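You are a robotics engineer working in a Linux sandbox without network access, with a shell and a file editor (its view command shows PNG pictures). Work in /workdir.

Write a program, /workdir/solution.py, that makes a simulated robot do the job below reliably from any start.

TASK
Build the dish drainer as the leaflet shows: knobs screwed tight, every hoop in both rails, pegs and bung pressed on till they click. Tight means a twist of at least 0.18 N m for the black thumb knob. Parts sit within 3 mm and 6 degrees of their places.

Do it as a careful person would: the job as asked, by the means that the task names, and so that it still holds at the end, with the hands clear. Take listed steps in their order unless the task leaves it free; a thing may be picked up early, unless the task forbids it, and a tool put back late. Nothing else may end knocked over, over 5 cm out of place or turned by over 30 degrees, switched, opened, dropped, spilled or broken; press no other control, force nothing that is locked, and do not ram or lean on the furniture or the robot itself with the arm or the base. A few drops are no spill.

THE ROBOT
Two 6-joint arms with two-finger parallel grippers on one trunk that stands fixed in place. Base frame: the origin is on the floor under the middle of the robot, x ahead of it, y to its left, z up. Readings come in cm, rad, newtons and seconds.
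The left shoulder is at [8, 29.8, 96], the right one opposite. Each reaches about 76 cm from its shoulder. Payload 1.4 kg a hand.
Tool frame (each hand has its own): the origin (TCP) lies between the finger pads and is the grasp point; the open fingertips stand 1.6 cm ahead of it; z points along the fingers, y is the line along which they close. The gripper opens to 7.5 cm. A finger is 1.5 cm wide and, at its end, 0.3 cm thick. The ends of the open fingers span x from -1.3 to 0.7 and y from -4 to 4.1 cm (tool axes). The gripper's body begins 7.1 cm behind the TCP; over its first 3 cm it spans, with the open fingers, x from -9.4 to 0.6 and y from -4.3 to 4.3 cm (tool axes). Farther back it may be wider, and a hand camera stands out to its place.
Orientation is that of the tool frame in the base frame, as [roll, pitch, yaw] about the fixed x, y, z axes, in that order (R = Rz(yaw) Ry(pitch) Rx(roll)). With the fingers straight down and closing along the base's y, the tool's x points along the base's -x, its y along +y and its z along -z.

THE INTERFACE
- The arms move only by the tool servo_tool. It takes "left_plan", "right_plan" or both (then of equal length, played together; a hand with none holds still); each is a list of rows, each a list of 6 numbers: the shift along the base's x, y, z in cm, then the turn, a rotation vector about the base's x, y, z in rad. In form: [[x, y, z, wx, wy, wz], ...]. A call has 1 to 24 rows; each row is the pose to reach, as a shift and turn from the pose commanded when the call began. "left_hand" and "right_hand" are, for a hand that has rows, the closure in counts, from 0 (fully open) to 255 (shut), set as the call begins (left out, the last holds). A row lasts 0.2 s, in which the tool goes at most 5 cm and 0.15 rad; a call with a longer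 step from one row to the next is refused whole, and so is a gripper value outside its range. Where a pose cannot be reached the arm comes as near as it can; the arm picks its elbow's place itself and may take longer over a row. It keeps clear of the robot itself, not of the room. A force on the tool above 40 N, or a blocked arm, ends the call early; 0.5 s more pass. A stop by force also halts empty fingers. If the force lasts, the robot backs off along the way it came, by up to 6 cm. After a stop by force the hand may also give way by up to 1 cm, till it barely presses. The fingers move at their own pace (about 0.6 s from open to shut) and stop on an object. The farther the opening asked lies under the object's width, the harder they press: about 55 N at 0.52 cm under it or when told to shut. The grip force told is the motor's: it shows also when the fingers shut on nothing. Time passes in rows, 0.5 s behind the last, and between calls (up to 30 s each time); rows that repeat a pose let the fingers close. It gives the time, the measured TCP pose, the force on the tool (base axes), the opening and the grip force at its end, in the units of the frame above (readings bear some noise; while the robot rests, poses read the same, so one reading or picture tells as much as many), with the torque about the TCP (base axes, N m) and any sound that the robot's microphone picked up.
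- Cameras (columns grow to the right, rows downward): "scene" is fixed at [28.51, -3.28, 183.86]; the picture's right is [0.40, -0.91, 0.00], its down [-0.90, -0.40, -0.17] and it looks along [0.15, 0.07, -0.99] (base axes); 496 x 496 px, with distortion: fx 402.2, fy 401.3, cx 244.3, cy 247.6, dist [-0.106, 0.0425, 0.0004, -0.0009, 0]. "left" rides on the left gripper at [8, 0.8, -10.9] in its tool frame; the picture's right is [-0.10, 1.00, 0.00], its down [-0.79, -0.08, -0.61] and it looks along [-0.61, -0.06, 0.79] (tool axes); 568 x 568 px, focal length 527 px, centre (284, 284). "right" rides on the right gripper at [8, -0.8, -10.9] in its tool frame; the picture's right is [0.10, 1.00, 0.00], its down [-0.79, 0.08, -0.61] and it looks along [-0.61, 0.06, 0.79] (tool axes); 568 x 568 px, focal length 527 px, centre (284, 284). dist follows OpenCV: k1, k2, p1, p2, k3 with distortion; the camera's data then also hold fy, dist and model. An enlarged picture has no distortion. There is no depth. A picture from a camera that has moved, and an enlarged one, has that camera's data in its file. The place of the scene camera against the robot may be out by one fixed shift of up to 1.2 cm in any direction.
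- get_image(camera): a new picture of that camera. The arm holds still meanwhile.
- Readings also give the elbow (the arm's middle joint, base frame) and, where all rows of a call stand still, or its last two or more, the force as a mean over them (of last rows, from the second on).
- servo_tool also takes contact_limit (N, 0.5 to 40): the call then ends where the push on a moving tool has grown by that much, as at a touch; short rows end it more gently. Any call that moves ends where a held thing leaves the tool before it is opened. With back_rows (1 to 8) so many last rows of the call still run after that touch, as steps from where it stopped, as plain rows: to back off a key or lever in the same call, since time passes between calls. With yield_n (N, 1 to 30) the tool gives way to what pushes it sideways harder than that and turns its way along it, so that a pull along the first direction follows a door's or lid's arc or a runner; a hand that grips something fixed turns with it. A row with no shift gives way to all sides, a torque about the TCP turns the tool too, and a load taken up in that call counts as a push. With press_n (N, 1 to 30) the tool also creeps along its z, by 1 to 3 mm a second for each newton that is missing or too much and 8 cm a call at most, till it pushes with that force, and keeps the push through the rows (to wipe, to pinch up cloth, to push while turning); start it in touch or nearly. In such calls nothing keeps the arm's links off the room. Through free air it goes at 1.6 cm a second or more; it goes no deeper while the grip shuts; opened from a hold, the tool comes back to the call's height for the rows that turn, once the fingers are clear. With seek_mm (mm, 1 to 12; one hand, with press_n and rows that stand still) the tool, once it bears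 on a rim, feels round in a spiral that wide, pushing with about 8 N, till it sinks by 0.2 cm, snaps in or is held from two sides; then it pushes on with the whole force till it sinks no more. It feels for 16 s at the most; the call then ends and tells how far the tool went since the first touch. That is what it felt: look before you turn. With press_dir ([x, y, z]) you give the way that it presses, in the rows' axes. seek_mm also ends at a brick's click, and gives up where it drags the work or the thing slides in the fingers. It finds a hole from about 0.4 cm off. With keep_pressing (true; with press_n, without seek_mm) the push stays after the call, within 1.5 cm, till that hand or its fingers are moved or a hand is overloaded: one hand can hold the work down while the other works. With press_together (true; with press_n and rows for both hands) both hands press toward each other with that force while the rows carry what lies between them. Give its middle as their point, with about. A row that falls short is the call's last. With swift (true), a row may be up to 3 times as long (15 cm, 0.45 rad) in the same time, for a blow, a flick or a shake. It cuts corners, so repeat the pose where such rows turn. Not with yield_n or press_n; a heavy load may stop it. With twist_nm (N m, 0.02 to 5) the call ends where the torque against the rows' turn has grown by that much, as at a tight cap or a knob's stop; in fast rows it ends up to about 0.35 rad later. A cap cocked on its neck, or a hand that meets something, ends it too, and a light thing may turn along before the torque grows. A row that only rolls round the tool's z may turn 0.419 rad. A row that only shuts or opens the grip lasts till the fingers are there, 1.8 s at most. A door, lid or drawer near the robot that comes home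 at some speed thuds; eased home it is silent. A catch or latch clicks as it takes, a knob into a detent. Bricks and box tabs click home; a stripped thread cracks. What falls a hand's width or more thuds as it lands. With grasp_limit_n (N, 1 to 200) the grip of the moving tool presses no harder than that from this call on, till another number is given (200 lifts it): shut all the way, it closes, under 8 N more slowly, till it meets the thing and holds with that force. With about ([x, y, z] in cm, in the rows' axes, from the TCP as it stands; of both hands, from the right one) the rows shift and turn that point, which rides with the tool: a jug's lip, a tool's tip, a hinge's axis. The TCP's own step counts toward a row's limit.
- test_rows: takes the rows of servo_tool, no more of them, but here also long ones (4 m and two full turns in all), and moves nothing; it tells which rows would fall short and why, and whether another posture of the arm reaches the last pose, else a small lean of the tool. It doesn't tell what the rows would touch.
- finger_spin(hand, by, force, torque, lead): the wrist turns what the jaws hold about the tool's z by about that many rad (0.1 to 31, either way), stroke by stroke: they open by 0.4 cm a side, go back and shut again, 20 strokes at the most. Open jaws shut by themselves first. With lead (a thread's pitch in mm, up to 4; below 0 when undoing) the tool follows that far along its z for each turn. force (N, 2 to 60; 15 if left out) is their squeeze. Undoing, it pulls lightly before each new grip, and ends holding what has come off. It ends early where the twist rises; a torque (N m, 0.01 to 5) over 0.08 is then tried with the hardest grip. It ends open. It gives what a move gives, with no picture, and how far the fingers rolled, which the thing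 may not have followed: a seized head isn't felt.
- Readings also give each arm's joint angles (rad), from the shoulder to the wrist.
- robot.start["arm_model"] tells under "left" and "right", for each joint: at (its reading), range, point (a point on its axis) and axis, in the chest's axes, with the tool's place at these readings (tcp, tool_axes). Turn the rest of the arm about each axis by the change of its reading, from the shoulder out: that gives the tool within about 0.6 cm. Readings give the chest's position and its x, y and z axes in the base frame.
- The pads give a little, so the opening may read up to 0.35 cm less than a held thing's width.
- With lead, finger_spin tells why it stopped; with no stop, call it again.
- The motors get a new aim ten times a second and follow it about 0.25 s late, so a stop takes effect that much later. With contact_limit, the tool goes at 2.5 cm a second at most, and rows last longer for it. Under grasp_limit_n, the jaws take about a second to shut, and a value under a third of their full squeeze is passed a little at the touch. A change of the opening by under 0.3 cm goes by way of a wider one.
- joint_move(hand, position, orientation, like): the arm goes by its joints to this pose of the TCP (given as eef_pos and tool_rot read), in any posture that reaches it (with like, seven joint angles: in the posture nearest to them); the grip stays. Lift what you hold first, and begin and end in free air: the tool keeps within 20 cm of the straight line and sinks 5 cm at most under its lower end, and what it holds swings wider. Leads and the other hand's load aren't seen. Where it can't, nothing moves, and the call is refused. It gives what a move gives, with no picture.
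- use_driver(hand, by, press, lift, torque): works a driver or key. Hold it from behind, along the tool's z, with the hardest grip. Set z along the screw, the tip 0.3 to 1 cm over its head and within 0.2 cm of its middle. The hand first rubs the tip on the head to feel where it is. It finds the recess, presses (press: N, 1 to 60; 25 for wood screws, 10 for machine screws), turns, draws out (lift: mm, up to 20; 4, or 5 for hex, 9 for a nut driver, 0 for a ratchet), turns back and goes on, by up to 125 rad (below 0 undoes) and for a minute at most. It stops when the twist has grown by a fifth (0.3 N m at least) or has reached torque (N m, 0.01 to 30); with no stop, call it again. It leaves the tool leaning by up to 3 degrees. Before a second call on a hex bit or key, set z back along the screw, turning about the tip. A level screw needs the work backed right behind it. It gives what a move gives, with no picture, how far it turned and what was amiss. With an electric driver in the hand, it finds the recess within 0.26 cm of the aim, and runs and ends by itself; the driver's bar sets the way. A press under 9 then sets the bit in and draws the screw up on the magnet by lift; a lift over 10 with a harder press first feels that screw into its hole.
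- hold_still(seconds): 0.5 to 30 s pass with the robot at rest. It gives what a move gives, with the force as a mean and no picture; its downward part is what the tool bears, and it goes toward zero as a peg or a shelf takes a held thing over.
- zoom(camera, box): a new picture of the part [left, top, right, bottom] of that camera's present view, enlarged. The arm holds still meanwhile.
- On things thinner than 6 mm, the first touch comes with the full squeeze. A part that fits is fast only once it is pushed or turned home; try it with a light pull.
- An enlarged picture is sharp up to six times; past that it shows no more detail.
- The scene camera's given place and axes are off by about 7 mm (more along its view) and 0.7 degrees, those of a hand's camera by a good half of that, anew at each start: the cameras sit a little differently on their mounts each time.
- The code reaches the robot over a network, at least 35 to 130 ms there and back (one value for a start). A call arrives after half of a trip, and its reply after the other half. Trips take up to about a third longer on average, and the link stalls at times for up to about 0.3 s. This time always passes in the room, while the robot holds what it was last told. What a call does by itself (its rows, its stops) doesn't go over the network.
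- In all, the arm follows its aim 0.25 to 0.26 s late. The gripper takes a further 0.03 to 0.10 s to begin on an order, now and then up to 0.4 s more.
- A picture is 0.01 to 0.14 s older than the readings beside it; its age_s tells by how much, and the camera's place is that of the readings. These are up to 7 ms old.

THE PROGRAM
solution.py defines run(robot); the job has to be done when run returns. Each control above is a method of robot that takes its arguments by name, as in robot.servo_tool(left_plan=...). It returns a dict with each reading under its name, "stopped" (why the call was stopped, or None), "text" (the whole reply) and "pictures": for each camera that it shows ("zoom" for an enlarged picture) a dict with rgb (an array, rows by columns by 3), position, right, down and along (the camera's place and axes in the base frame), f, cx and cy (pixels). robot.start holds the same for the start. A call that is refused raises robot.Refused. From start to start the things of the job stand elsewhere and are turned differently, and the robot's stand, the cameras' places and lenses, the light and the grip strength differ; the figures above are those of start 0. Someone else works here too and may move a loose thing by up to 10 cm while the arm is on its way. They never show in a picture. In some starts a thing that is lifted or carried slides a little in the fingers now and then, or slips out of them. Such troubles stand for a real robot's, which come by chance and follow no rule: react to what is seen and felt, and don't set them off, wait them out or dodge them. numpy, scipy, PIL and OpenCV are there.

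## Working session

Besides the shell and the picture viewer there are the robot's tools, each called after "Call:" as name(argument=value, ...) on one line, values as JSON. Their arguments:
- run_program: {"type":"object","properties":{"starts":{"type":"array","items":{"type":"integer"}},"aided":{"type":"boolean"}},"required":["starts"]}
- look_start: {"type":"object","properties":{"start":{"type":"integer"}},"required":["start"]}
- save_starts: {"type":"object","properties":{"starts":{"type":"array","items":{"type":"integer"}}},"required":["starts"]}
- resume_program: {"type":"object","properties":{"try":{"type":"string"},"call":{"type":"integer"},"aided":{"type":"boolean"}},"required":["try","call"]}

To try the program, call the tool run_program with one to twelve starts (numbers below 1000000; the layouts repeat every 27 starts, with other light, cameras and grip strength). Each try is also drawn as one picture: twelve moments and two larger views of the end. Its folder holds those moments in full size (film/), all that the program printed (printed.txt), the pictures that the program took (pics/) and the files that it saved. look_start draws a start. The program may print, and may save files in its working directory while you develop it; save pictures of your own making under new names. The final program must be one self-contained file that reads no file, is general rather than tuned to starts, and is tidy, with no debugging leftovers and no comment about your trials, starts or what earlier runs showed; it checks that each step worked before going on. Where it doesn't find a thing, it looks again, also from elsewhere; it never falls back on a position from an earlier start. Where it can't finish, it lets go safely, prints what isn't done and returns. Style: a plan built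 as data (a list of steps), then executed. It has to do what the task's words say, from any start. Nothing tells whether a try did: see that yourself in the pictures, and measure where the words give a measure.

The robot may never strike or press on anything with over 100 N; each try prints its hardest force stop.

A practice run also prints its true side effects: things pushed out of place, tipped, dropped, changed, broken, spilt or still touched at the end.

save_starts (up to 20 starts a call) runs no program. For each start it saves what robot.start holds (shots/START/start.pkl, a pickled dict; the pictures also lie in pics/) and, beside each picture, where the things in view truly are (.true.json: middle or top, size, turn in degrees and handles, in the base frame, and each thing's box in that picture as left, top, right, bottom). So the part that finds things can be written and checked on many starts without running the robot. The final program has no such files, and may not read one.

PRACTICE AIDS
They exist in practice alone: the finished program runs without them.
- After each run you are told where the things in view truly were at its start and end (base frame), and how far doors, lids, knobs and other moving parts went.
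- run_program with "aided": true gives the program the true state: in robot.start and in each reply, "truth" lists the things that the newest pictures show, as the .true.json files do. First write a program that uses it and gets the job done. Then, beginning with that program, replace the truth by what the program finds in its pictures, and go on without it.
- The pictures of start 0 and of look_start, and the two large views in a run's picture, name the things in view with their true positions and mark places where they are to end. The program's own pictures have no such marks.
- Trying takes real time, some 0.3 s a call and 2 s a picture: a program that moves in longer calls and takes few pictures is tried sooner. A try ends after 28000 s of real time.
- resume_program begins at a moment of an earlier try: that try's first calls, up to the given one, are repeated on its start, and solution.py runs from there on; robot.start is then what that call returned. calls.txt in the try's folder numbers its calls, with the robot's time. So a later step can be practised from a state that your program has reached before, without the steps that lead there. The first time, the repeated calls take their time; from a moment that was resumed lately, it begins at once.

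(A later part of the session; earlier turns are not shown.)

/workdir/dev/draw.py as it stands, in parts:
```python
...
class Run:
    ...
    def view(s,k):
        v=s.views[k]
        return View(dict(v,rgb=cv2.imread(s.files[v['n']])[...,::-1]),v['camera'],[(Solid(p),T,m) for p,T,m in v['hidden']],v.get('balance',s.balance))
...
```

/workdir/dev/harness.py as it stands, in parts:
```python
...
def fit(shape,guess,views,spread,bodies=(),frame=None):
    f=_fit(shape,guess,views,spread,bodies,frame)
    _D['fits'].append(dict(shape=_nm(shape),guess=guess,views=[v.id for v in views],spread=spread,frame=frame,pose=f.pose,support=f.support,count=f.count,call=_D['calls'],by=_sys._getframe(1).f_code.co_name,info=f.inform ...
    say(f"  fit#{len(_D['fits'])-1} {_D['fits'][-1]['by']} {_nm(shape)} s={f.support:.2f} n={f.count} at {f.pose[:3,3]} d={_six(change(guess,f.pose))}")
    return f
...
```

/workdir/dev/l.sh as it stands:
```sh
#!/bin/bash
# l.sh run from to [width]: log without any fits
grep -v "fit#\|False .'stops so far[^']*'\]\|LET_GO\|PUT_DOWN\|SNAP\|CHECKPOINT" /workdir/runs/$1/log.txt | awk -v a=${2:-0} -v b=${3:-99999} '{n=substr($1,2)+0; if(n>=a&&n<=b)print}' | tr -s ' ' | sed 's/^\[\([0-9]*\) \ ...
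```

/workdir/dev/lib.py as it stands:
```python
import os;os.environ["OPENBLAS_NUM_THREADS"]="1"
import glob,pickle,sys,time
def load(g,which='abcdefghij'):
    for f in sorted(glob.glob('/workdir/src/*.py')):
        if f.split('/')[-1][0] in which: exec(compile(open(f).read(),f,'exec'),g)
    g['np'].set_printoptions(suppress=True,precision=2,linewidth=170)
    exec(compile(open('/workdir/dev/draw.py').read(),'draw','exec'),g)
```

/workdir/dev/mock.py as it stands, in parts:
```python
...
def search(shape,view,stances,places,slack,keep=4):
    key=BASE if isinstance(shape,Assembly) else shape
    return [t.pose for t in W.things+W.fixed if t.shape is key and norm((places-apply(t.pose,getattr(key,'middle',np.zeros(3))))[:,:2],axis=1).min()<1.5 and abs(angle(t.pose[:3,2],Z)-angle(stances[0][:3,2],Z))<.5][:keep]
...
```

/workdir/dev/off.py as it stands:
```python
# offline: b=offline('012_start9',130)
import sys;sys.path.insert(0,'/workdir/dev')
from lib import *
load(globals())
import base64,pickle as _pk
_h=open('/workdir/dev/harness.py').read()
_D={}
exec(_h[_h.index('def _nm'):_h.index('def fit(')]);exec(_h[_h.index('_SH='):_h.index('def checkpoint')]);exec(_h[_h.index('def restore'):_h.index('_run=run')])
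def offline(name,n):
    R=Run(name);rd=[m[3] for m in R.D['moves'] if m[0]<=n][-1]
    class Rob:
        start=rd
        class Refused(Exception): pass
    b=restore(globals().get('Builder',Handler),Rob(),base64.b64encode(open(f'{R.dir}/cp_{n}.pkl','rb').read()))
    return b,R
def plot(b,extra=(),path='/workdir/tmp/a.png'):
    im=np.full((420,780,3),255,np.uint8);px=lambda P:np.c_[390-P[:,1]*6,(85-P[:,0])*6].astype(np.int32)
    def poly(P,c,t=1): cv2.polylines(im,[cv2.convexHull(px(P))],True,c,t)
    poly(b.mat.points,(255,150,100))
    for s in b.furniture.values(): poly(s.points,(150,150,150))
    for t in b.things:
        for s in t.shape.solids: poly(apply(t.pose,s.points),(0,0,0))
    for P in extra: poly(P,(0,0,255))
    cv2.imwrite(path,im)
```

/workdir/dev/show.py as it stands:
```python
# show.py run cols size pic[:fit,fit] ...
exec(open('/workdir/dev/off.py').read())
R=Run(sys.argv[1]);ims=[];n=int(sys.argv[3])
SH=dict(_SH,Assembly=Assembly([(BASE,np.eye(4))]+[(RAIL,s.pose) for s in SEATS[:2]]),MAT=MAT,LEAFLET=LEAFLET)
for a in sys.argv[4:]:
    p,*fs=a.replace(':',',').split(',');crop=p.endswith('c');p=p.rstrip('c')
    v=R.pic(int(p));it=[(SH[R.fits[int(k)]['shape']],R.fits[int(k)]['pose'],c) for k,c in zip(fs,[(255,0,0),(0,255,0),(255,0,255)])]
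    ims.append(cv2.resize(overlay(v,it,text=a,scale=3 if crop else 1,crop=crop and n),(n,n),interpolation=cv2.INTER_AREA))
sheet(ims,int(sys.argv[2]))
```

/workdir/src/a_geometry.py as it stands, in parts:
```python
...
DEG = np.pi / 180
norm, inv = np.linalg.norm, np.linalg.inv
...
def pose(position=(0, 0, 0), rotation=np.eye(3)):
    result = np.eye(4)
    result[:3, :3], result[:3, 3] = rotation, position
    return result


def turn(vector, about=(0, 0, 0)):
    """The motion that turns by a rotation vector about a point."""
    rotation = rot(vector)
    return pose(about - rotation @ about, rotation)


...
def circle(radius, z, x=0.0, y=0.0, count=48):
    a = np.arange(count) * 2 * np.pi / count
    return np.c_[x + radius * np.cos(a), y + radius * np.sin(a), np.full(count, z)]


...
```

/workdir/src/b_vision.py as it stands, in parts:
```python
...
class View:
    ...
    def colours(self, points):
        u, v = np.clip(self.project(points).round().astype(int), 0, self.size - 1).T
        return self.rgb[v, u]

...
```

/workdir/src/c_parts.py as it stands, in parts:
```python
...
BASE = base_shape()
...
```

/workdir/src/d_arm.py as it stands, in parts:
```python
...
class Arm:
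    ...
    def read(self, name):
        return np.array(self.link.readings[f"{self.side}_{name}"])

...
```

```bash
cd /workdir; grep -v "fit#" runs/029_start55/log.txt | sed -n '/mount bung/,/mount hoop 1/p' | tr -s ' ' | cut -c1-260 | head -40; bash dev/l.sh 029_start57 0 9999 170 | sed -n '/mount divider/,$p' | head -60
```

```text
[1078 p246 2133s] ===== mount bung 1
[1078 p246 2133s] EXAMINE bung@[ 57.96 -25.45 74. ] T0
[1084 p247 2147s] GRASP bung@[ 58.01 -25.51 73.87] T0 move(right c=5.9 g=0.50 z0=[ 0.25 -0.07 -0.97] to [38.72 -4.89 74.63] x1=[-0.86 -0.45 -0.26])
[1094 p250 2164s] sight [-0.11 -0.42 3.66] hold [-0.27 0.01 -0.04 -0.03 -0.81 0. ] F [ 2.9 1.4 -1.1] -0.08 
[1096 p251 2167s] sight [-0.02 -0.16 2.24] hold [-0.27 0.01 -0.03 -0.03 -0.8 0. ] F [0.3 0.7 2.1] -0.07 
[1098 p251 2170s] ready [ 0.11 -0.07 1.35]
[1098 p251 2170s] SNAP right 22
[1099 p251 2188s] REPLY servo_tool False ['the right tool went since the first touch: [0.01, -0.06, -0.21]']
[1099 p251 2188s] -> False
[1100 p252 2188s] sight [0.17 0.01 0.27] hold [-0.27 0.01 -0.03 -0.03 -0.79 0. ] F [ 3.3 2.9 10.1] -0.01 
[1100 p252 2188s] enter True [0.17 0.01 0.27] hold [-0.27 0.01 -0.03 -0.03 -0.79 0. ] F [ 3.3 2.9 10.1] -0.01 
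[1100 p252 2188s] SNAP right 30
[1101 p252 2192s] -> False
[1102 p253 2192s] sight [0.2 0.02 0.19] hold [-0.27 0.01 -0.03 -0.03 -0.79 0. ] F [-4.4 -2.3 30.8] -0.05 
[1102 p253 2192s] RECOVER
[1102 p253 2192s] JM 1.5 [0.3 0.27 0.67]
[1105 p253 2196s] STOW right
[1105 p253 2196s] PUT_DOWN right [ 39.98 -31.5 73.37]
[1109 p254 2206s] LET_GO right
[1111 p254 2210s] CHECK_BASE
[1116 p255 2220s] EXAMINE bung@[ 39.82 -31.61 73.36] T1
[1121 p256 2229s] GRASP bung@[ 39.88 -32.1 73.2 ] T0 move(right c=7.5 g=0.25 z0=[-0.05 0.12 -0.99] to [38.66 -4.85 74.63] x1=[-0.88 -0.46 -0.13])
[1133 p259 2255s] sight [-0.17 -0.19 3.78] hold [-0.06 0.01 0.13 -0.02 -0.08 0. ] F [0. 0.2 3.3] 0.07 
[1135 p260 2258s] sight [-0.05 -0.17 2.13] hold [-0.05 0.01 0.13 -0.03 -0.08 0. ] F [-0.9 0.2 2.8] 0.07 
[1137 p260 2261s] ready [ 0.02 -0.01 1.35]
[1137 p260 2261s] SNAP right 22
[1138 p260 2265s] REPLY servo_tool True ['the right tool went since the first touch: [-0.01, 0.01, -0.52]', 'heard: snap', 'stopped in row 5 (right hand): it sank and bears again, or is held from two sides; the commanded pose is now the measured one']
[1138 p260 2265s] -> True
[1138 p260 2265s] enter True [ 0.12 0.04 -0.04] hold [-0.05 0.01 0.13 -0.03 -0.08 0. ] F [6.1 4.3 5.7] 0.02 snap
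[1138 p260 2265s] LET_GO right
[1142 p261 2270s] INSPECT bung@[38.63 -4.52 76.88] T0 v285
[1142 p261 2270s] -> [ 0.01 -0.01 0.1 0.11 0.15 -0.01]
[1142 p261 2270s] CHECKPOINT 1142 mount bung 1
[1142 p261 2270s] ===== mount hoop 1
1204 p287 ===== mount divider 1
1204 p287 EXAMINE divider@[38.75 -16.6 74.07] T0
1207 p288 GRASP divider@[38.75 -16.47 74.01] T0 move(right c=8.5 g=0.75 z0=[0.36 0.13 -0.93] to [47.5 -4.41 74.85] x1=[-0.92 -0. -0.38])
1217 p291 RECOVER
1217 p291 STOW right
1222 p292 CHECK_BASE
1227 p293 EXAMINE divider@[39.8 -28.65 73.99] T0
1232 p294 GRASP divider@[39.68 -28.73 73.78] T0 move(right c=8.0 g=0.50 z0=[0.25 -0.07 -0.97] to [47.28 -10.71 74.85] x1=[-0.69 -0.68 -0.26])
1242 p297 sight [0.11 -0.01 10.94] hold [-0.16 0.03 0.14 -0.04 -0.14 0.05] F [-11.3 -3.8 -4.1] -0.06 
1244 p298 sight [-0.27 -0.18 8.8] hold [-0.15 0.03 0.13 -0.04 -0.02 0.08] F [7.9 3.8 2.1] -0.08 
1246 p298 ready [-0.01 -0.17 7.98]
1248 p298 enter True [-0.05 -0.18 6.03] hold [-0.15 0.03 0.13 -0.04 -0.02 0.08] F [7.9 3.8 1.2] -0.06 
1251 p299 RECOVER
1255 p299 CHECK_BASE
1258 p300 INSPECT divider@[47.28 -4.89 75.5] T0 
1264 p303 TROUBLE in inspect the divider is not in its place
1264 p303 RECOVER
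1264 p303 CHECK_BASE
1272 p306 EXAMINE divider@[47.47 -4.59 74.85] T0
1278 p308 EXAMINE divider@[43.16 -10.39 75.84] T90
1282 p310 SET_ASIDE divider@[43.12 -10.45 75.69] T90 
1282 p310 GRASP divider@[43.12 -10.45 75.69] T90 move(right c=4.9 g=1.25 z0=[0.44 0.66 -0.61] to [42. -28.5 74.03] x1=[-0. -0.79 0.61])
1296 p313 -> True
1296 p313 EXAMINE divider@[41.64 -28.45 74.06] T1
1299 p314 GRASP divider@[41.7 -28.44 73.9] T0 move(right c=8.6 g=0.75 z0=[0.27 0.27 -0.92] to [47.43 -4.64 74.85] x1=[-0.92 -0. -0.38])
1309 p317 RECOVER
1309 p317 STOW right
1314 p318 CHECK_BASE
1318 p319 EXAMINE divider@[39.79 -28.71 73.97] T0
1323 p320 GRASP divider@[39.9 -28.57 73.84] T0 move(right c=8.5 g=0.75 z0=[0.33 0.19 -0.92] to [47.43 -4.65 74.85] x1=[-0.92 -0. -0.38])
1333 p323 ===== take the hands away
1333 p323 STOW right
```

```bash
cd /workdir; grep "p29[127] \|p317 " runs/029_start57/log.txt | grep "fit#" | grep Assem | cut -c1-150
```

```text
[1217 p291 2340s]   fit#4099 track_base Assembly s=0.00 n=8 at [42.31 10.18 74.03] d=[0. 0. 0. 0. 0. 0.]
[1217 p291 2340s]   fit#4100 track_base Assembly s=0.00 n=8 at [42.31  8.68 74.03] d=[0. 0. 0. 0. 0. 0.]
[1217 p291 2340s]   fit#4101 track_base Assembly s=0.00 n=8 at [42.31  9.18 74.03] d=[0. 0. 0. 0. 0. 0.]
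[1217 p291 2340s]   fit#4102 track_base Assembly s=0.00 n=9 at [42.31  9.68 74.03] d=[0. 0. 0. 0. 0. 0.]
[1217 p291 2340s]   fit#4103 track_base Assembly s=0.00 n=8 at [42.31 10.18 74.03] d=[0. 0. 0. 0. 0. 0.]
[1217 p291 2340s]   fit#4104 track_base Assembly s=0.00 n=8 at [42.31 10.68 74.03] d=[0. 0. 0. 0. 0. 0.]
[1217 p291 2340s]   fit#4105 track_base Assembly s=0.00 n=8 at [42.31 11.18 74.03] d=[0. 0. 0. 0. 0. 0.]
[1217 p291 2340s]   fit#4106 track_base Assembly s=0.00 n=8 at [42.31 11.68 74.03] d=[0. 0. 0. 0. 0. 0.]
[1217 p291 2340s]   fit#4107 track_base Assembly s=0.00 n=8 at [42.31  8.68 74.03] d=[0. 0. 0. 0. 0. 0.]
[1242 p297 2386s]   fit#4133 track_base Assembly s=0.44 n=62 at [42.22  3.83 74.  ] d=[ 0.04 -0.09 -0.03 -0.04 -0.01  0.15]
[1242 p297 2386s]   fit#4134 track_base Assembly s=0.30 n=105 at [42.21  2.47 74.02] d=[ 0.04  0.06 -0.01 -0.06 -0.01  0.17]
[1242 p297 2386s]   fit#4135 track_base Assembly s=0.30 n=107 at [42.27  2.81 74.01] d=[ 0.1  -0.1  -0.02 -0.04  0.06  0.53]
[1242 p297 2386s]   fit#4136 track_base Assembly s=0.40 n=88 at [42.18  3.62 74.17] d=[0.01 0.21 0.15 0.22 0.01 0.37]
[1242 p297 2386s]   fit#4137 track_base Assembly s=0.43 n=70 at [42.22  3.74 74.02] d=[ 0.04 -0.17 -0.    0.06 -0.01  0.32]
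[1242 p297 2386s]   fit#4138 track_base Assembly s=0.45 n=62 at [42.22  4.4  74.02] d=[ 0.04 -0.01 -0.01 -0.01 -0.    0.27]
[1242 p297 2386s]   fit#4139 track_base Assembly s=0.42 n=75 at [42.21  4.89 74.03] d=[ 0.03 -0.02  0.    0.01 -0.02  0.23]
[1242 p297 2386s]   fit#4140 track_base Assembly s=0.41 n=79 at [42.22  5.45 74.02] d=[ 0.03  0.04 -0.01 -0.04 -0.    0.25]
[1242 p297 2386s]   fit#4141 track_base Assembly s=0.45 n=62 at [42.23  4.41 74.02] d=[ 0.    0.01 -0.   -0.   -0.    0.01]
[1309 p317 2523s]   fit#4455 track_base Assembly s=0.00 n=11 at [42.2   9.94 74.03] d=[0. 0. 0. 0. 0. 0.]
[1309 p317 2523s]   fit#4456 track_base Assembly s=0.00 n=11 at [42.2   8.44 74.03] d=[0. 0. 0. 0. 0. 0.]
[1309 p317 2523s]   fit#4457 track_base Assembly s=0.00 n=11 at [42.2   8.94 74.03] d=[0. 0. 0. 0. 0. 0.]
[1309 p317 2523s]   fit#4458 track_base Assembly s=0.00 n=11 at [42.2   9.44 74.03] d=[0. 0. 0. 0. 0. 0.]
[1309 p317 2523s]   fit#4459 track_base Assembly s=0.00 n=11 at [42.2   9.94 74.03] d=[0. 0. 0. 0. 0. 0.]
[1309 p317 2523s]   fit#4460 track_base Assembly s=0.00 n=11 at [42.2  10.44 74.03] d=[0. 0. 0. 0. 0. 0.]
[1309 p317 2523s]   fit#4461 track_base Assembly s=0.00 n=11 at [42.19 10.94 74.03] d=[0. 0. 0. 0. 0. 0.]
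[1309 p317 2523s]   fit#4462 track_base Assembly s=0.00 n=11 at [42.19 11.44 74.03] d=[0. 0. 0. 0. 0. 0.]
[1309 p317 2523s]   fit#4463 track_base Assembly s=0.00 n=11 at [42.2   8.44 74.03] d=[0. 0. 0. 0. 0. 0.]
```

```bash
cd /workdir; grep "refind_base" runs/029_start57/log.txt | tail -20| cut -c1-150; grep -h "refind_base" runs/029_start*/log.txt | awk '{k=$1" "$3; s=substr($7,3); if(s>b[k]){b[k]=s;n[k]=$8}} END{for(k in b) printf "%s/%s ", b[k],n[k]}'; echo; python dev/show.py 029_start57 3 500 291:4099 293:4113 297:4133
```

```text
[1258 p300 2414s]   fit#4166 refind_base Assembly s=0.52 n=243 at [42.23  9.9  73.92] d=[-0.07  0.08 -0.11  0.05 -0.03  0.3 ]
[1258 p300 2414s]   fit#4167 refind_base Assembly s=0.25 n=202 at [42.25 14.97 74.08] d=[-0.05  0.35  0.05 -0.03 -0.   -1.29]
[1258 p300 2414s]   fit#4168 refind_base Assembly s=0.16 n=299 at [43.64 10.96 74.08] d=[-0.46 -0.06  0.05 -0.01 -0.01  1.38]
[1258 p300 2414s]   fit#4169 refind_base Assembly s=0.23 n=335 at [43.82  9.19 74.04] d=[-0.28  0.57  0.01  0.07 -0.02  0.7 ]
[1268 p304 2438s]   fit#4187 refind_base Assembly s=0.24 n=292 at [42.23 -2.49 74.  ] d=[-0.66 -0.5  -0.03 -0.14  0.   -2.15]
[1268 p304 2438s]   fit#4188 refind_base Assembly s=0.31 n=241 at [42.23  0.6  73.94] d=[-0.66  0.19 -0.09  0.02 -0.01 -2.26]
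[1268 p304 2438s]   fit#4189 refind_base Assembly s=0.41 n=188 at [42.23  3.52 73.95] d=[-0.05 -0.49 -0.08 -0.03  0.03 -0.36]
[1268 p304 2438s]   fit#4190 refind_base Assembly s=0.13 n=362 at [40.29 -2.2  74.04] d=[-0.2  -0.21  0.01  0.02  0.04 -0.85]
[1270 p305 2442s]   fit#4191 refind_base Assembly s=0.75 n=281 at [42.19 10.1  74.06] d=[-0.1   0.09  0.03 -0.02 -0.03  0.11]
[1270 p305 2442s]   fit#4192 refind_base Assembly s=0.39 n=406 at [42.19  7.37 74.02] d=[-0.1  -0.24 -0.01  0.02 -0.04 -1.79]
[1270 p305 2442s]   fit#4193 refind_base Assembly s=0.37 n=349 at [42.19 15.87 74.03] d=[-0.1  -0.14  0.01  0.01 -0.   -1.79]
[1270 p305 2442s]   fit#4194 refind_base Assembly s=0.17 n=371 at [42.59 12.77 74.  ] d=[-0.29 -0.24 -0.03  0.    0.   -2.24]
[1272 p306 2446s]   fit#4195 refind_base Assembly s=0.79 n=301 at [42.2   9.94 73.99] d=[ 0.   -0.16 -0.04 -0.26  0.06  0.11]
[1272 p306 2446s]   fit#4196 refind_base Assembly s=0.39 n=390 at [42.26  4.17 73.95] d=[ 0.06  0.07 -0.07 -0.15 -0.    0.16]
[1272 p306 2446s]   fit#4197 refind_base Assembly s=0.29 n=510 at [42.28  0.93 73.96] d=[-0.51 -0.17 -0.07 -0.09 -0.04 -1.79]
[1272 p306 2446s]   fit#4198 refind_base Assembly s=0.36 n=419 at [42.25  6.99 73.93] d=[-0.54  0.49 -0.1  -0.05 -0.01 -3.82]
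[1318 p319 2541s]   fit#4467 refind_base Assembly s=0.41 n=372 at [42.25  4.15 73.9 ] d=[ 0.05  0.21 -0.13 -0.13 -0.07 -0.04]
[1318 p319 2541s]   fit#4468 refind_base Assembly s=0.75 n=237 at [42.2   9.94 73.93] d=[ 0.01 -0.01 -0.1  -0.22 -0.    1.94]
[1318 p319 2541s]   fit#4469 refind_base Assembly s=0.29 n=428 at [42.29  1.11 73.87] d=[ 0.09  0.17 -0.16 -0.08 -0.09 -0.08]
[1318 p319 2541s]   fit#4470 refind_base Assembly s=0.17 n=406 at [42.57 -2.04 73.97] d=[-0.23  0.01 -0.06 -0.03  0.08 -2.42]
0.56/n=432 0.72/n=323 0.78/n=309 0.74/n=298 0.67/n=419 0.56/n=411 0.64/n=518 0.75/n=237 0.46/n=184 0.70/n=401 0.65/n=450 0.71/n=455 0.73/n=523 0.81/n=345 0.71/n=456 0.75/n=281 0.74/n=351 0.75/n=330 0.73/n=418 0.67/n=401 0.81/n=343 0.81/n=321 0.68/n=445 0.74/n=313 0.72/n=421 0.74/n=317 0.79/n=301 0.77/n=316 0.70/n=460 0.52/n=290 0.41/n=188 0.59/n=543 0.66/n=665 0.70/n=431 0.63/n=449 0.52/n=243 0.72/n=414 0.83/n=310 0.73/n=343 0.57/n=350 0.78/n=309 0.68/n=453 0.83/n=321 
```

View /workdir/tmp/a.png

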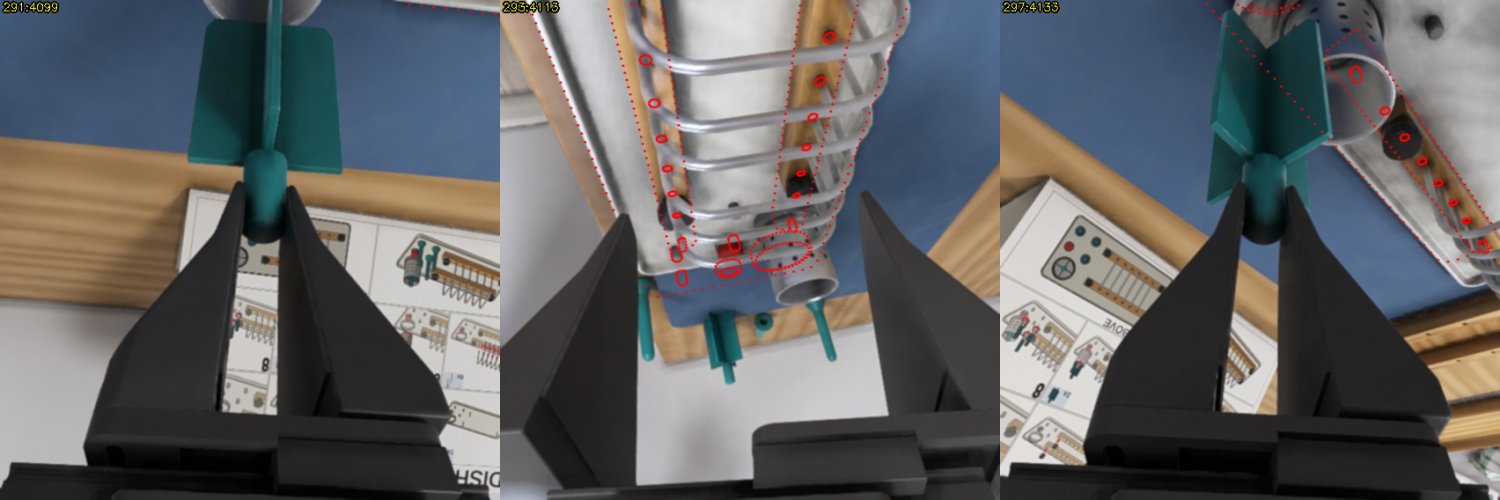

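```bash
cd /workdir; head -12 runs/029_start70/log.txt | cut -c1-150; python dev/show.py 029_start70 2 600 0:0,1 1:4,5; grep -h "find_base" runs/029_start[56]*/log.txt | awk '{printf "%s ", substr($7,3); if(NR%6==0) print ""}'
```

```text
[0 p-1 0s] ===== find the base and the table
[5 p0 8s]   fit#0 find_base BASE s=0.36 n=187 at [ 78.97 -19.76  74.64] d=[-0.03  0.24 -0.36 -0.19 -0.16 -1.4 ]
[5 p0 8s]   fit#1 find_base BASE s=0.34 n=196 at [ 75.15 -12.37  79.98] d=[ 0.15 -0.37 -0.02  0.02 -0.09  1.33]
[5 p0 8s]   fit#2 find_base BASE s=0.34 n=193 at [ 78.03 -15.54  76.47] d=[ 0.03  0.46  1.47 -0.14 -0.06 -3.77]
[5 p0 8s]   fit#3 find_base BASE s=0.34 n=190 at [ 75.04 -15.81  79.2 ] d=[ 0.04  0.19 -0.8  -0.13 -0.09 -1.16]
[6 p1 8s]   fit#4 find_base BASE s=0.22 n=387 at [ 78.81 -19.82  74.68] d=[-0.16 -0.07  0.03 -0.09 -0.06  0.02]
[6 p1 8s]   fit#5 find_base BASE s=0.19 n=398 at [ 79.07 -19.86  74.91] d=[ 0.1  -0.1   0.26  0.18 -0.16 -0.76]
[6 p1 8s] RECOVER
[7 p2 8s]   fit#6 find_base BASE s=0.36 n=187 at [ 78.96 -19.75  74.61] d=[-0.04  0.25 -0.39 -0.23 -0.18 -1.35]
[7 p2 8s]   fit#7 find_base BASE s=0.33 n=193 at [ 78.05 -15.53  76.45] d=[ 0.05  0.47  1.45 -0.15 -0.06 -3.8 ]
[7 p2 8s]   fit#8 find_base BASE s=0.34 n=196 at [ 75.12 -12.38  79.98] d=[ 0.12 -0.38 -0.02  0.02 -0.1   1.47]
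[7 p2 8s]   fit#9 find_base BASE s=0.35 n=190 at [ 75.06 -15.81  79.18] d=[ 0.06  0.19 -0.82 -0.11 -0.09 -1.11]
0.78 0.71 0.50 0.78 0.85 0.27 
0.78 0.78 0.48 0.77 0.83 0.83 
0.69 0.25 0.81 0.80 0.45 0.51 
0.81 0.23 0.81 0.23 0.83 0.83 
0.26 0.26 0.81 0.43 0.25 0.21 
0.72 0.37 0.35 0.23 0.73 0.43 
0.44 0.36 0.67 0.65 0.67 0.60 
0.69 0.35 0.56 0.22 0.23 0.20 
0.67 0.21 0.22 0.17 0.70 0.22 
0.26 0.20 0.73 0.27 0.19 0.19 
0.67 0.67 0.21 0.19 0.69 0.67 
0.66 0.68 0.69 0.35 0.75 0.74 
0.22 0.19 0.74 0.65 0.72 0.22 
0.74 0.74 0.46 0.29 0.74 0.41 
0.73 0.24 0.72 0.44 0.29 0.25 
0.32 0.23 0.46 0.43 0.52 0.25 
0.16 0.23 0.24 0.31 0.41 0.13 
0.75 0.39 0.37 0.17 0.79 0.39 
0.29 0.36 0.41 0.75 0.29 0.17 
0.67 0.68 0.64 0.67 0.70 0.35 
0.63 0.25 0.22 0.29 0.64 0.54 
0.28 0.18 0.59 0.27 0.19 0.24 
0.62 0.61 0.56 0.60 0.67 0.35 
0.70 0.23 0.24 0.20 0.52 0.52 
0.29 0.29 0.72 0.26 0.24 0.23 
0.68 0.69 0.68 0.41 0.69 0.35 
0.68 0.25 0.19 0.18 0.71 0.40 
0.22 0.21 0.70 0.68 0.21 0.22 
0.71 0.69 0.22 0.20 0.71 0.69 
0.54 0.64 0.72 0.33 0.65 0.23 
0.22 0.19 0.66 0.32 0.18 0.13 
0.73 0.72 0.71 0.43 0.73 0.34 
0.77 0.24 0.27 0.26 0.78 0.78 
0.51 0.29 0.74 0.73 0.52 0.34 
0.71 0.71 0.70 0.71 0.69 0.35 
0.68 0.25 0.19 0.21 0.64 0.65 
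0.58 0.63 0.71 0.35 0.56 0.25 
0.19 0.54 0.57 0.29 0.25 0.10 
0.69 0.67 0.67 0.69 0.64 0.32 
0.73 0.73 0.22 0.13 
```

View /workdir/tmp/a.png

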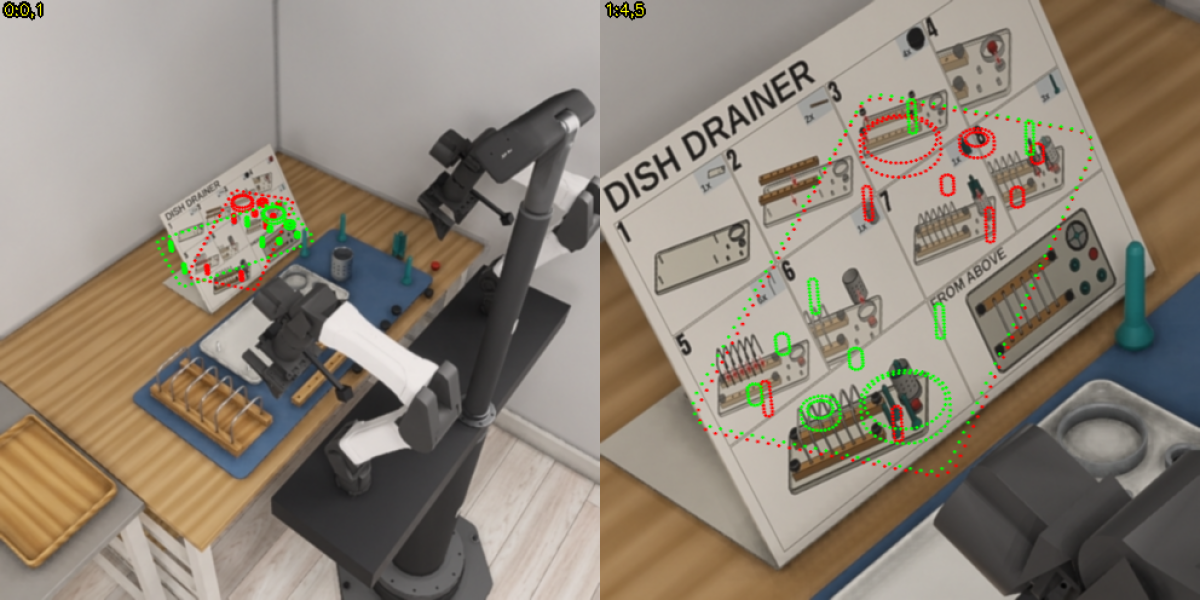

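Call:
save_starts(starts=[81,82,83,84,85,86,87,88,89,90,91,92,93,94,95,96,97,108,109,110])

```text
shots/81: start.pkl, pics/000_scene.true.json, pics/000_right.true.json, pics/000_left.true.json
shots/82: start.pkl, pics/000_scene.true.json, pics/000_right.true.json, pics/000_left.true.json
shots/83: start.pkl, pics/000_scene.true.json, pics/000_right.true.json, pics/000_left.true.json
shots/84: start.pkl, pics/000_scene.true.json, pics/000_right.true.json, pics/000_left.true.json
shots/85: start.pkl, pics/000_scene.true.json, pics/000_right.true.json, pics/000_left.true.json
shots/86: start.pkl, pics/000_scene.true.json, pics/000_right.true.json, pics/000_left.true.json
shots/87: start.pkl, pics/000_scene.true.json, pics/000_right.true.json, pics/000_left.true.json
shots/88: start.pkl, pics/000_scene.true.json, pics/000_right.true.json, pics/000_left.true.json
shots/89: start.pkl, pics/000_scene.true.json, pics/000_right.true.json, pics/000_left.true.json
shots/90: start.pkl, pics/000_scene.true.json, pics/000_right.true.json, pics/000_left.true.json
shots/91: start.pkl, pics/000_scene.true.json, pics/000_right.true.json, pics/000_left.true.json
shots/92: start.pkl, pics/000_scene.true.json, pics/000_right.true.json, pics/000_left.true.json
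shots/93: start.pkl, pics/000_scene.true.json, pics/000_right.true.json, pics/000_left.true.json
shots/94: start.pkl, pics/000_scene.true.json, pics/000_right.true.json, pics/000_left.true.json
shots/95: start.pkl, pics/000_scene.true.json, pics/000_right.true.json, pics/000_left.true.json
shots/96: start.pkl, pics/000_scene.true.json, pics/000_right.true.json, pics/000_left.true.json
shots/97: start.pkl, pics/000_scene.true.json, pics/000_right.true.json, pics/000_left.true.json
shots/108: start.pkl, pics/000_scene.true.json, pics/000_right.true.json, pics/000_left.true.json
shots/109: start.pkl, pics/000_scene.true.json, pics/000_right.true.json, pics/000_left.true.json
shots/110: start.pkl, pics/000_scene.true.json, pics/000_right.true.json, pics/000_left.true.json
```

```bash
cd /workdir; python - <<'E'
import pickle,glob,numpy as np
np.set_printoptions(suppress=True,precision=2)
L={}
for f in glob.glob('shots/*/start.pkl'):
    s=pickle.load(open(f,'rb'));p=s['pictures']['scene'];L[int(f.split('/')[1])]=(p['position'],p['along'],p['f'],p['rgb'].shape[0],s['left_eef_pos'],s['right_eef_pos'])
for f in glob.glob('runs/02[489]*/log.pkl'):
    p=pickle.load(open(f,'rb'))['views'][0];L.setdefault(int(f.split('/')[1].split('start')[1]),(p['position'],p['along'],p['f'],0))
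for k in sorted(L,key=lambda k:L[k][0][1]): print(k,k%27,np.array(L[k][0]).round(),np.array(L[k][1]),round(L[k][2]),L[k][3],end=' | ' )
E
```

```text
16 16 [ 20. -28. 185.] [ 0.17  0.23 -0.96] 371 496 | 31 4 [ 24. -24. 181.] [ 0.16  0.3  -0.94] 374 0 | 1 1 [ 24. -18. 178.] [ 0.17  0.33 -0.93] 396 496 | 65 11 [ 29. -16. 181.] [ 0.2   0.18 -0.96] 408 0 | 43 16 [ 18. -13. 187.] [ 0.24  0.14 -0.96] 356 0 | 92 11 [ 14. -10. 215.] [ 0.27  0.08 -0.96] 528 496 | 8 8 [ 28. -10. 185.] [ 0.15  0.05 -0.99] 370 496 | 4 4 [  2.  -9. 215.] [ 0.25  0.05 -0.97] 531 496 | 88 7 [  9.  -8. 220.] [ 0.19  0.05 -0.98] 564 496 | 81 0 [ 13.  -8. 219.] [ 0.22  0.11 -0.97] 512 496 | 35 8 [ 12.  -7. 218.] [ 0.3   0.02 -0.95] 471 0 | 87 6 [ 12.  -6. 218.] [ 0.25 -0.02 -0.97] 547 496 | 7 7 [ 22.  -4. 187.] [ 0.17  0.1  -0.98] 404 496 | 0 0 [ 29.  -3. 184.] [ 0.15  0.07 -0.99] 402 496 | 89 8 [ 25.  -3. 185.] [ 0.23 -0.01 -0.97] 360 496 | 33 6 [ 26.  -1. 185.] [ 0.2  -0.09 -0.98] 342 0 | 85 4 [  2.   3. 179.] [ 0.42 -0.01 -0.91] 409 496 | 93 12 [  1.   3. 213.] [ 0.31 -0.03 -0.95] 493 496 | 9 9 [ 18.   3. 183.] [ 0.23 -0.06 -0.97] 348 496 | 96 15 [ 22.   3. 187.] [ 0.17  0.08 -0.98] 364 496 | 95 14 [  8.   4. 213.] [ 0.33 -0.08 -0.94] 535 496 | 61 7 [ 23.   4. 186.] [ 0.24 -0.07 -0.97] 333 0 | 60 6 [ 25.   4. 184.] [ 0.25 -0.07 -0.96] 384 0 | 83 2 [ 33.   5. 185.] [ 0.15 -0.04 -0.99] 392 496 | 64 10 [ 24.   6. 185.] [ 0.21 -0.04 -0.98] 328 0 | 40 13 [ 31.   6. 184.] [ 0.2  -0.1  -0.97] 319 0 | 3 3 [ 27.   6. 185.] [ 0.16 -0.04 -0.99] 336 496 | 91 10 [  9.   7. 218.] [ 0.22 -0.03 -0.97] 487 496 | 37 10 [ -1.   7. 214.] [ 0.3  -0.04 -0.95] 466 0 | 14 14 [ 29.   9. 187.] [ 0.12 -0.11 -0.99] 386 496 | 2 2 [ -2.   9. 214.] [ 0.39 -0.07 -0.92] 572 496 | 69 15 [  3.  10. 218.] [ 0.26 -0.05 -0.96] 469 0 | 15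 15 [ 10.  10. 220.] [ 0.2  -0.05 -0.98] 489 496 | 90 9 [  5.  11. 217.] [ 0.22 -0.09 -0.97] 489 496 | 12 12 [ -2.  13. 211.] [ 0.35 -0.11 -0.93] 470 496 | 86 5 [ 28.  13. 184.] [ 0.13 -0.03 -0.99] 401 496 | 94 13 [ 20.  14. 180.] [ 0.29 -0.17 -0.94] 344 496 | 30 3 [ 24.  14. 184.] [ 0.14 -0.07 -0.99] 308 0 | 34 7 [ 18.  16. 183.] [ 0.25 -0.15 -0.96] 336 0 | 11 11 [ 22.  17. 179.] [ 0.27 -0.13 -0.95] 398 496 | 13 13 [ 25.  18. 180.] [ 0.27 -0.13 -0.95] 373 496 | 59 5 [ 12.  18. 216.] [ 0.18 -0.13 -0.98] 496 0 | 57 3 [  5.  18. 214.] [ 0.27 -0.1  -0.96] 444 0 | 56 2 [ 32.  21. 182.] [ 0.15 -0.12 -0.98] 386 0 | 97 16 [  8.  22. 214.] [ 0.24 -0.22 -0.94] 486 496 | 5 5 [ 11.  22. 215.] [ 0.19 -0.15 -0.97] 531 496 | 38 11 [ 21.  22. 177.] [ 0.3  -0.14 -0.94] 394 0 | 84 3 [ 33.  23. 184.] [ 0.08 -0.13 -0.99] 367 496 | 67 13 [ 27.  25. 179.] [ 0.27 -0.2  -0.94] 385 0 | 29 2 [ 32.  25. 184.] [ 0.14 -0.16 -0.98] 398 0 | 28 1 [  9.  27. 214.] [ 0.22 -0.14 -0.97] 451 0 | 82 1 [ 31.  28. 180.] [ 0.1  -0.13 -0.99] 380 496 | 110 2 [ 41.  65. 163.] [ 0.1  -0.58 -0.81] 484 496 | 109 1 [ 31.  77. 149.] [ 0.18 -0.67 -0.72] 472 496 | 108 0 [ 20.  79. 141.] [ 0.35 -0.69 -0.64] 509 496 | 70 16 [-30.  92. 209.] [ 0.44 -0.54 -0.72] 577 0 | 62 8 [  6.  93. 225.] [ 0.22 -0.56 -0.8 ] 577 0 | 55 1 [ -7. 103. 155.] [ 0.42 -0.72 -0.55] 553 0 | 6 6 [ -3. 104. 126.] [ 0.41 -0.86 -0.31] 599 496 | 10 10 [ 20. 105. 168.] [ 0.18 -0.72 -0.67] 599 496 | 
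```

```bash
cd /workdir; cat dev/draw.py | head -50; cat > tmp/t3.py <<'E'
exec(open('/workdir/dev/off.py').read())
import time
R=Run('029_start70');view=R.view(0)
places = np.array(list(itertools.product(range(30, 80), range(-35, 35), (70, 75, 80))), float)
stances = [turn(Z * yaw * DEG) for yaw in range(0, 360, 5)]
def blue(view,points):
    r,g,b=np.log(view.colours(points)+12).T
    return b-r>0.3
share=np.mean([blue(view,places+c) for c in circle(13,0,count=24)],axis=0)
print(share[norm(places-[52,-1,75],axis=1).argmin()],share[norm(places-[78,-16,75],axis=1).argmin()])
for P,keep in ((places,16),(places[share>.1],6)):
    t=time.time()
    fits = [fit(BASE, T, [view], (1, 1, 3, 0.7, 0.7, 3)) for T in search(BASE, view, stances, P, 0.7,keep)]
    print(time.time()-t,[(f.pose[:3,3].round().tolist(),round(f.support,2),f.count) for f in fits])
E
python tmp/t3.py
```

```text
def overlay(view,items,bodies=(),scale=1,crop=False,text=''):
    im=cv2.resize(np.clip(view.rgb,0,255).astype(np.uint8),None,fx=scale,fy=scale,interpolation=cv2.INTER_CUBIC);U=[]
    for shape,T,col in items:
        P,N,c=shape.visible_edges(T,view,bodies);u=(view.project(P)+.5)*scale-.5;U.append(u)
        for a in u: cv2.circle(im,tuple(int(round(x*16)) for x in a),12,col,-1,cv2.LINE_AA,4)
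    U=np.vstack(U) if U else []
    if crop and len(U):
        c=(U.min(0)+U.max(0))/2;r=int(min((U.max(0)-U.min(0)).max()*.6+12,im.shape[0]/2));c=np.clip(c,r,im.shape[0]-r).astype(int)
        im=im[c[1]-r:c[1]+r,c[0]-r:c[0]+r]
    if crop: im=cv2.resize(im,(crop,crop),interpolation=cv2.INTER_AREA)
    im=np.ascontiguousarray(im)
    if text: cv2.putText(im,text,(3,12),0,.42,(0,0,0),3);cv2.putText(im,text,(3,12),0,.42,(255,255,0),1)
    return im
def sheet(ims,cols,path='/workdir/tmp/a.png'):
    ims=list(ims)
    while len(ims)%cols: ims.append(ims[0]*0)
    cv2.imwrite(path,np.vstack([np.hstack(ims[i:i+cols]) for i in range(0,len(ims),cols)])[...,::-1])
class Run:
    balance=1.
    def __init__(s,name):
        s.dir=sorted(glob.glob(f'/workdir/runs/{name}'))[-1];s.D=pickle.load(open(s.dir+'/log.pkl','rb'))
        s.files=sorted([f for f in glob.glob(s.dir+'/pics/*.png') if not f.split('/')[-1].startswith('000_')],key=lambda f:int(f.split('/')[-1].split('_')[0]))
        s.views=s.D['views'];s.fits=s.D['fits']
    def view(s,k):
        v=s.views[k]
        return View(dict(v,rgb=cv2.imread(s.files[v['n']])[...,::-1]),v['camera'],[(Solid(p),T,m) for p,T,m in v['hidden']],v.get('balance',s.balance))
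    def pic(s,n): return s.view(max(k for k,v in enumerate(s.views) if v['n']==n))
def six(v): return np.asarray(v)*[1,1,1,57.3,57.3,57.3]
0.0 0.0
2.18125319480896 [([79.0, -20.0, 75.0], np.float64(0.36), 187), ([75.0, -12.0, 80.0], np.float64(0.34), 196), ([78.0, -16.0, 76.0], np.float64(0.34), 193), ([75.0, -16.0, 79.0], np.float64(0.34), 190), ([79.0, -19.0, 75.0], np.float64(0.29), 192), ([70.0, -11.0, 80.0], np.float64(0.3), 189), ([75.0, -15.0, 74.0], np.float64(0.27), 190), ([79.0, -7.0, 80.0], np.float64(0.34), 193), ([76.0, -16.0, 81.0], np.float64(0.32), 199), ([50.0, -0.0, 75.0], np.float64(0.63), 25), ([77.0, -29.0, 75.0], np.float64(0.36), 164), ([53.0, -3.0, 70.0], np.float64(0.68), 27), ([73.0, -21.0, 80.0], np.float64(0.36), 173), ([74.0, -19.0, 69.0], np.float64(0.36), 157), ([78.0, -21.0, 69.0], np.float64(0.26), 186), ([68.0, -28.0, 69.0], np.float64(0.3), 143)]
1.0656769275665283 [([69.0, -15.0, 74.0], np.float64(0.31), 157), ([68.0, -28.0, 69.0], np.float64(0.29), 145), ([59.0, -16.0, 78.0], np.float64(0.31), 144), ([69.0, -23.0, 69.0], np.float64(0.31), 141), ([37.0, 11.0, 80.0], np.float64(0.3), 36), ([64.0, -21.0, 75.0], np.float64(0.29), 142)]
```

```bash
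cd /workdir; cat > dev/base.py <<'E'
# base.py run [name]: true pose of a thing whenever it changes
import pickle,numpy as np,sys
D=pickle.load(open(f'/workdir/runs/{sys.argv[1]}/log.pkl','rb'));last=None
for c,p,t in D['truth']:
    b=[x for x in t if x['name']=='drainer base']
    if b:
        v=np.r_[b[0]['centre'][:2],b[0]['yaw']]
        if last is None or (abs(v-last)>[.5,.5,1.5]).any(): print(c,v.tolist(),end='; ');last=v
print()
E
for s in 59 60 65 67; do python dev/base.py 029_start$s; done; bash dev/l.sh 029_start59 225 262; echo; bash dev/l.sh 029_start62 0 9999 220 | grep -B8 -A8 "passed its limit" | head -24
```

```text
5 [52.0, 1.0, -90.0]; 227 [38.4, -0.2, -92.0]; 313 [38.5, -0.7, -107.0]; 316 [37.4, -0.3, -112.0]; 463 [38.1, -0.2, -112.0]; 636 [38.8, -0.3, -112.0]; 
5 [52.0, -4.0, -90.0]; 272 [44.6, -4.3, -88.0]; 314 [42.9, -4.5, -87.0]; 331 [41.0, -4.3, -86.0]; 662 [41.7, -4.0, -85.0]; 692 [42.4, -4.0, -83.0]; 
5 [52.0, 6.0, -90.0]; 270 [36.0, 2.1, -94.0]; 609 [36.8, 2.1, -94.0]; 750 [36.1, 2.1, -96.0]; 
5 [56.1, 5.2, -89.0]; 205 [40.7, -2.5, -92.0]; 405 [41.5, -2.9, -95.0]; 544 [42.1, -2.6, -96.0]; 
227 p67 ===== mount rail 1
227 p67 EXAMINE rail@[41.99 46.64 72.67] T0
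235 p69 GRASP rail@[42.11 46.58 72.56] T1 move(left c=2.9 g=0.25 z0=[0.13 -0.01 -0.99] to [43.42 2.32 73.95] x1=[0.05 0.99 -0.13])
246 p72 sight [-0.03 0.03 6.24 -0.03 -0.29 6.28] hold [0.02 -0.01 0.13 -0.16 -0.01 -0.49] F [-1.5 0.5 1.3] 0.07 
248 p73 sight [-0.07 0.1 4.39 -0.07 -0.19 4.43] hold [0.02 -0.01 0.13 -0.16 -0.02 -0.51] F [0.2 0.7 2.] 0.06 
250 p73 ready [-0.02 -0.04 3.53 -0.02 0.03 3.59]
252 p73 enter True [0.07 -0.01 1.7 0.07 0.03 1.7] hold [0.02 -0.01 0.13 -0.16 -0.02 -0.51] F [-0.9 0.3 2.6] 0.0 
255 p74 sight [0.04 -0.03 -0.15 0.04 0. -0.22] hold [0.02 -0.01 0.13 -0.16 -0.12 -0.52] F [-0.8 0.1 7.] -0.01 
259 p75 INSPECT rail@[43.33 2.28 73.67] T1 v99
259 p75 -> [0.01 -0.02 -0.13 0.22 -0.01 -0.11]
259 p75 ===== mount rail 2
259 p75 EXAMINE rail@[42.13 52.55 72.69] T0

304 p88 ready [-0.06 0.07 3.32 -0.06 0. 3.56]
306 p88 enter True [0.1 -0.06 1.61 0.1 -0.06 1.65] hold [0.33 0. 0.85 -0.06 -0.87 -0.05] F [-0.7 -0.7 2.7] 0.07 
309 p89 sight [0.08 -0.03 -0.03 0.08 -0.04 -0.12] hold [0.32 0. 0.86 -0.07 -0.97 -0.07] F [0.9 -0.7 6.6] 0.0 
313 p90 INSPECT rail@[36.56 5.84 72.15] T1 v114
313 p90 -> [0.02 -0.02 -0.02 0.2 0.15 -0.01]
313 p90 ===== mount knob 1
313 p90 EXAMINE knob@[34.31 -24.17 70.97] T27
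319 p92 GRASP knob@[35.52 -23.76 70.86] T18 move(right c=3.5 g=0.25 z0=[0.4 -0.07 -0.91] to [41.52 0.21 72.14] x1=[-0.99 -0.02 -0.13])
323 p93 REPLY servo_tool True ['stopped in row 14 (right hand): the force on the tool passed its limit at 46 N (the readings are from after the stop)']
323 p93 TROUBLE in grasp the right arm was stopped: stopped in row 14 (right hand): the force on the tool passed its limit at 46 N (the readings are from after the stop)
323 p93 RECOVER
329 p93 CHECK_BASE
333 p94 EXAMINE knob@[35.52 -24.21 71.12] T25
339 p96 GRASP knob@[35.07 -23.87 71.35] T19 move(right c=4.4 g=0.25 z0=[0.24 -0.05 -0.97] to [41.55 0.45 72.14] x1=[0.02 -0.99 0.13])
352 p99 EXAMINE knob@[41.56 0.35 72.37] T0
357 p100 GRASP knob@[41.5 -0.3 72.25] T0 move(left c=4.2 g=0.00 z0=[-0. -0.01 -1.] to [46.84 17.36 74.14] x1=[0.02 1. -0.])
368 p103 sight [0.1 0.12 3.9] hold [-0.17 0. 0.14 0. -0.19 0.] F [7.3 -1.7 -2.4] -0.03 
370 p104 sight [0.11 0.04 2.43] hold [-0.16 0. 0.13 0. -0.21 0.] F [0. -0.2 2.9] -0.04 
```

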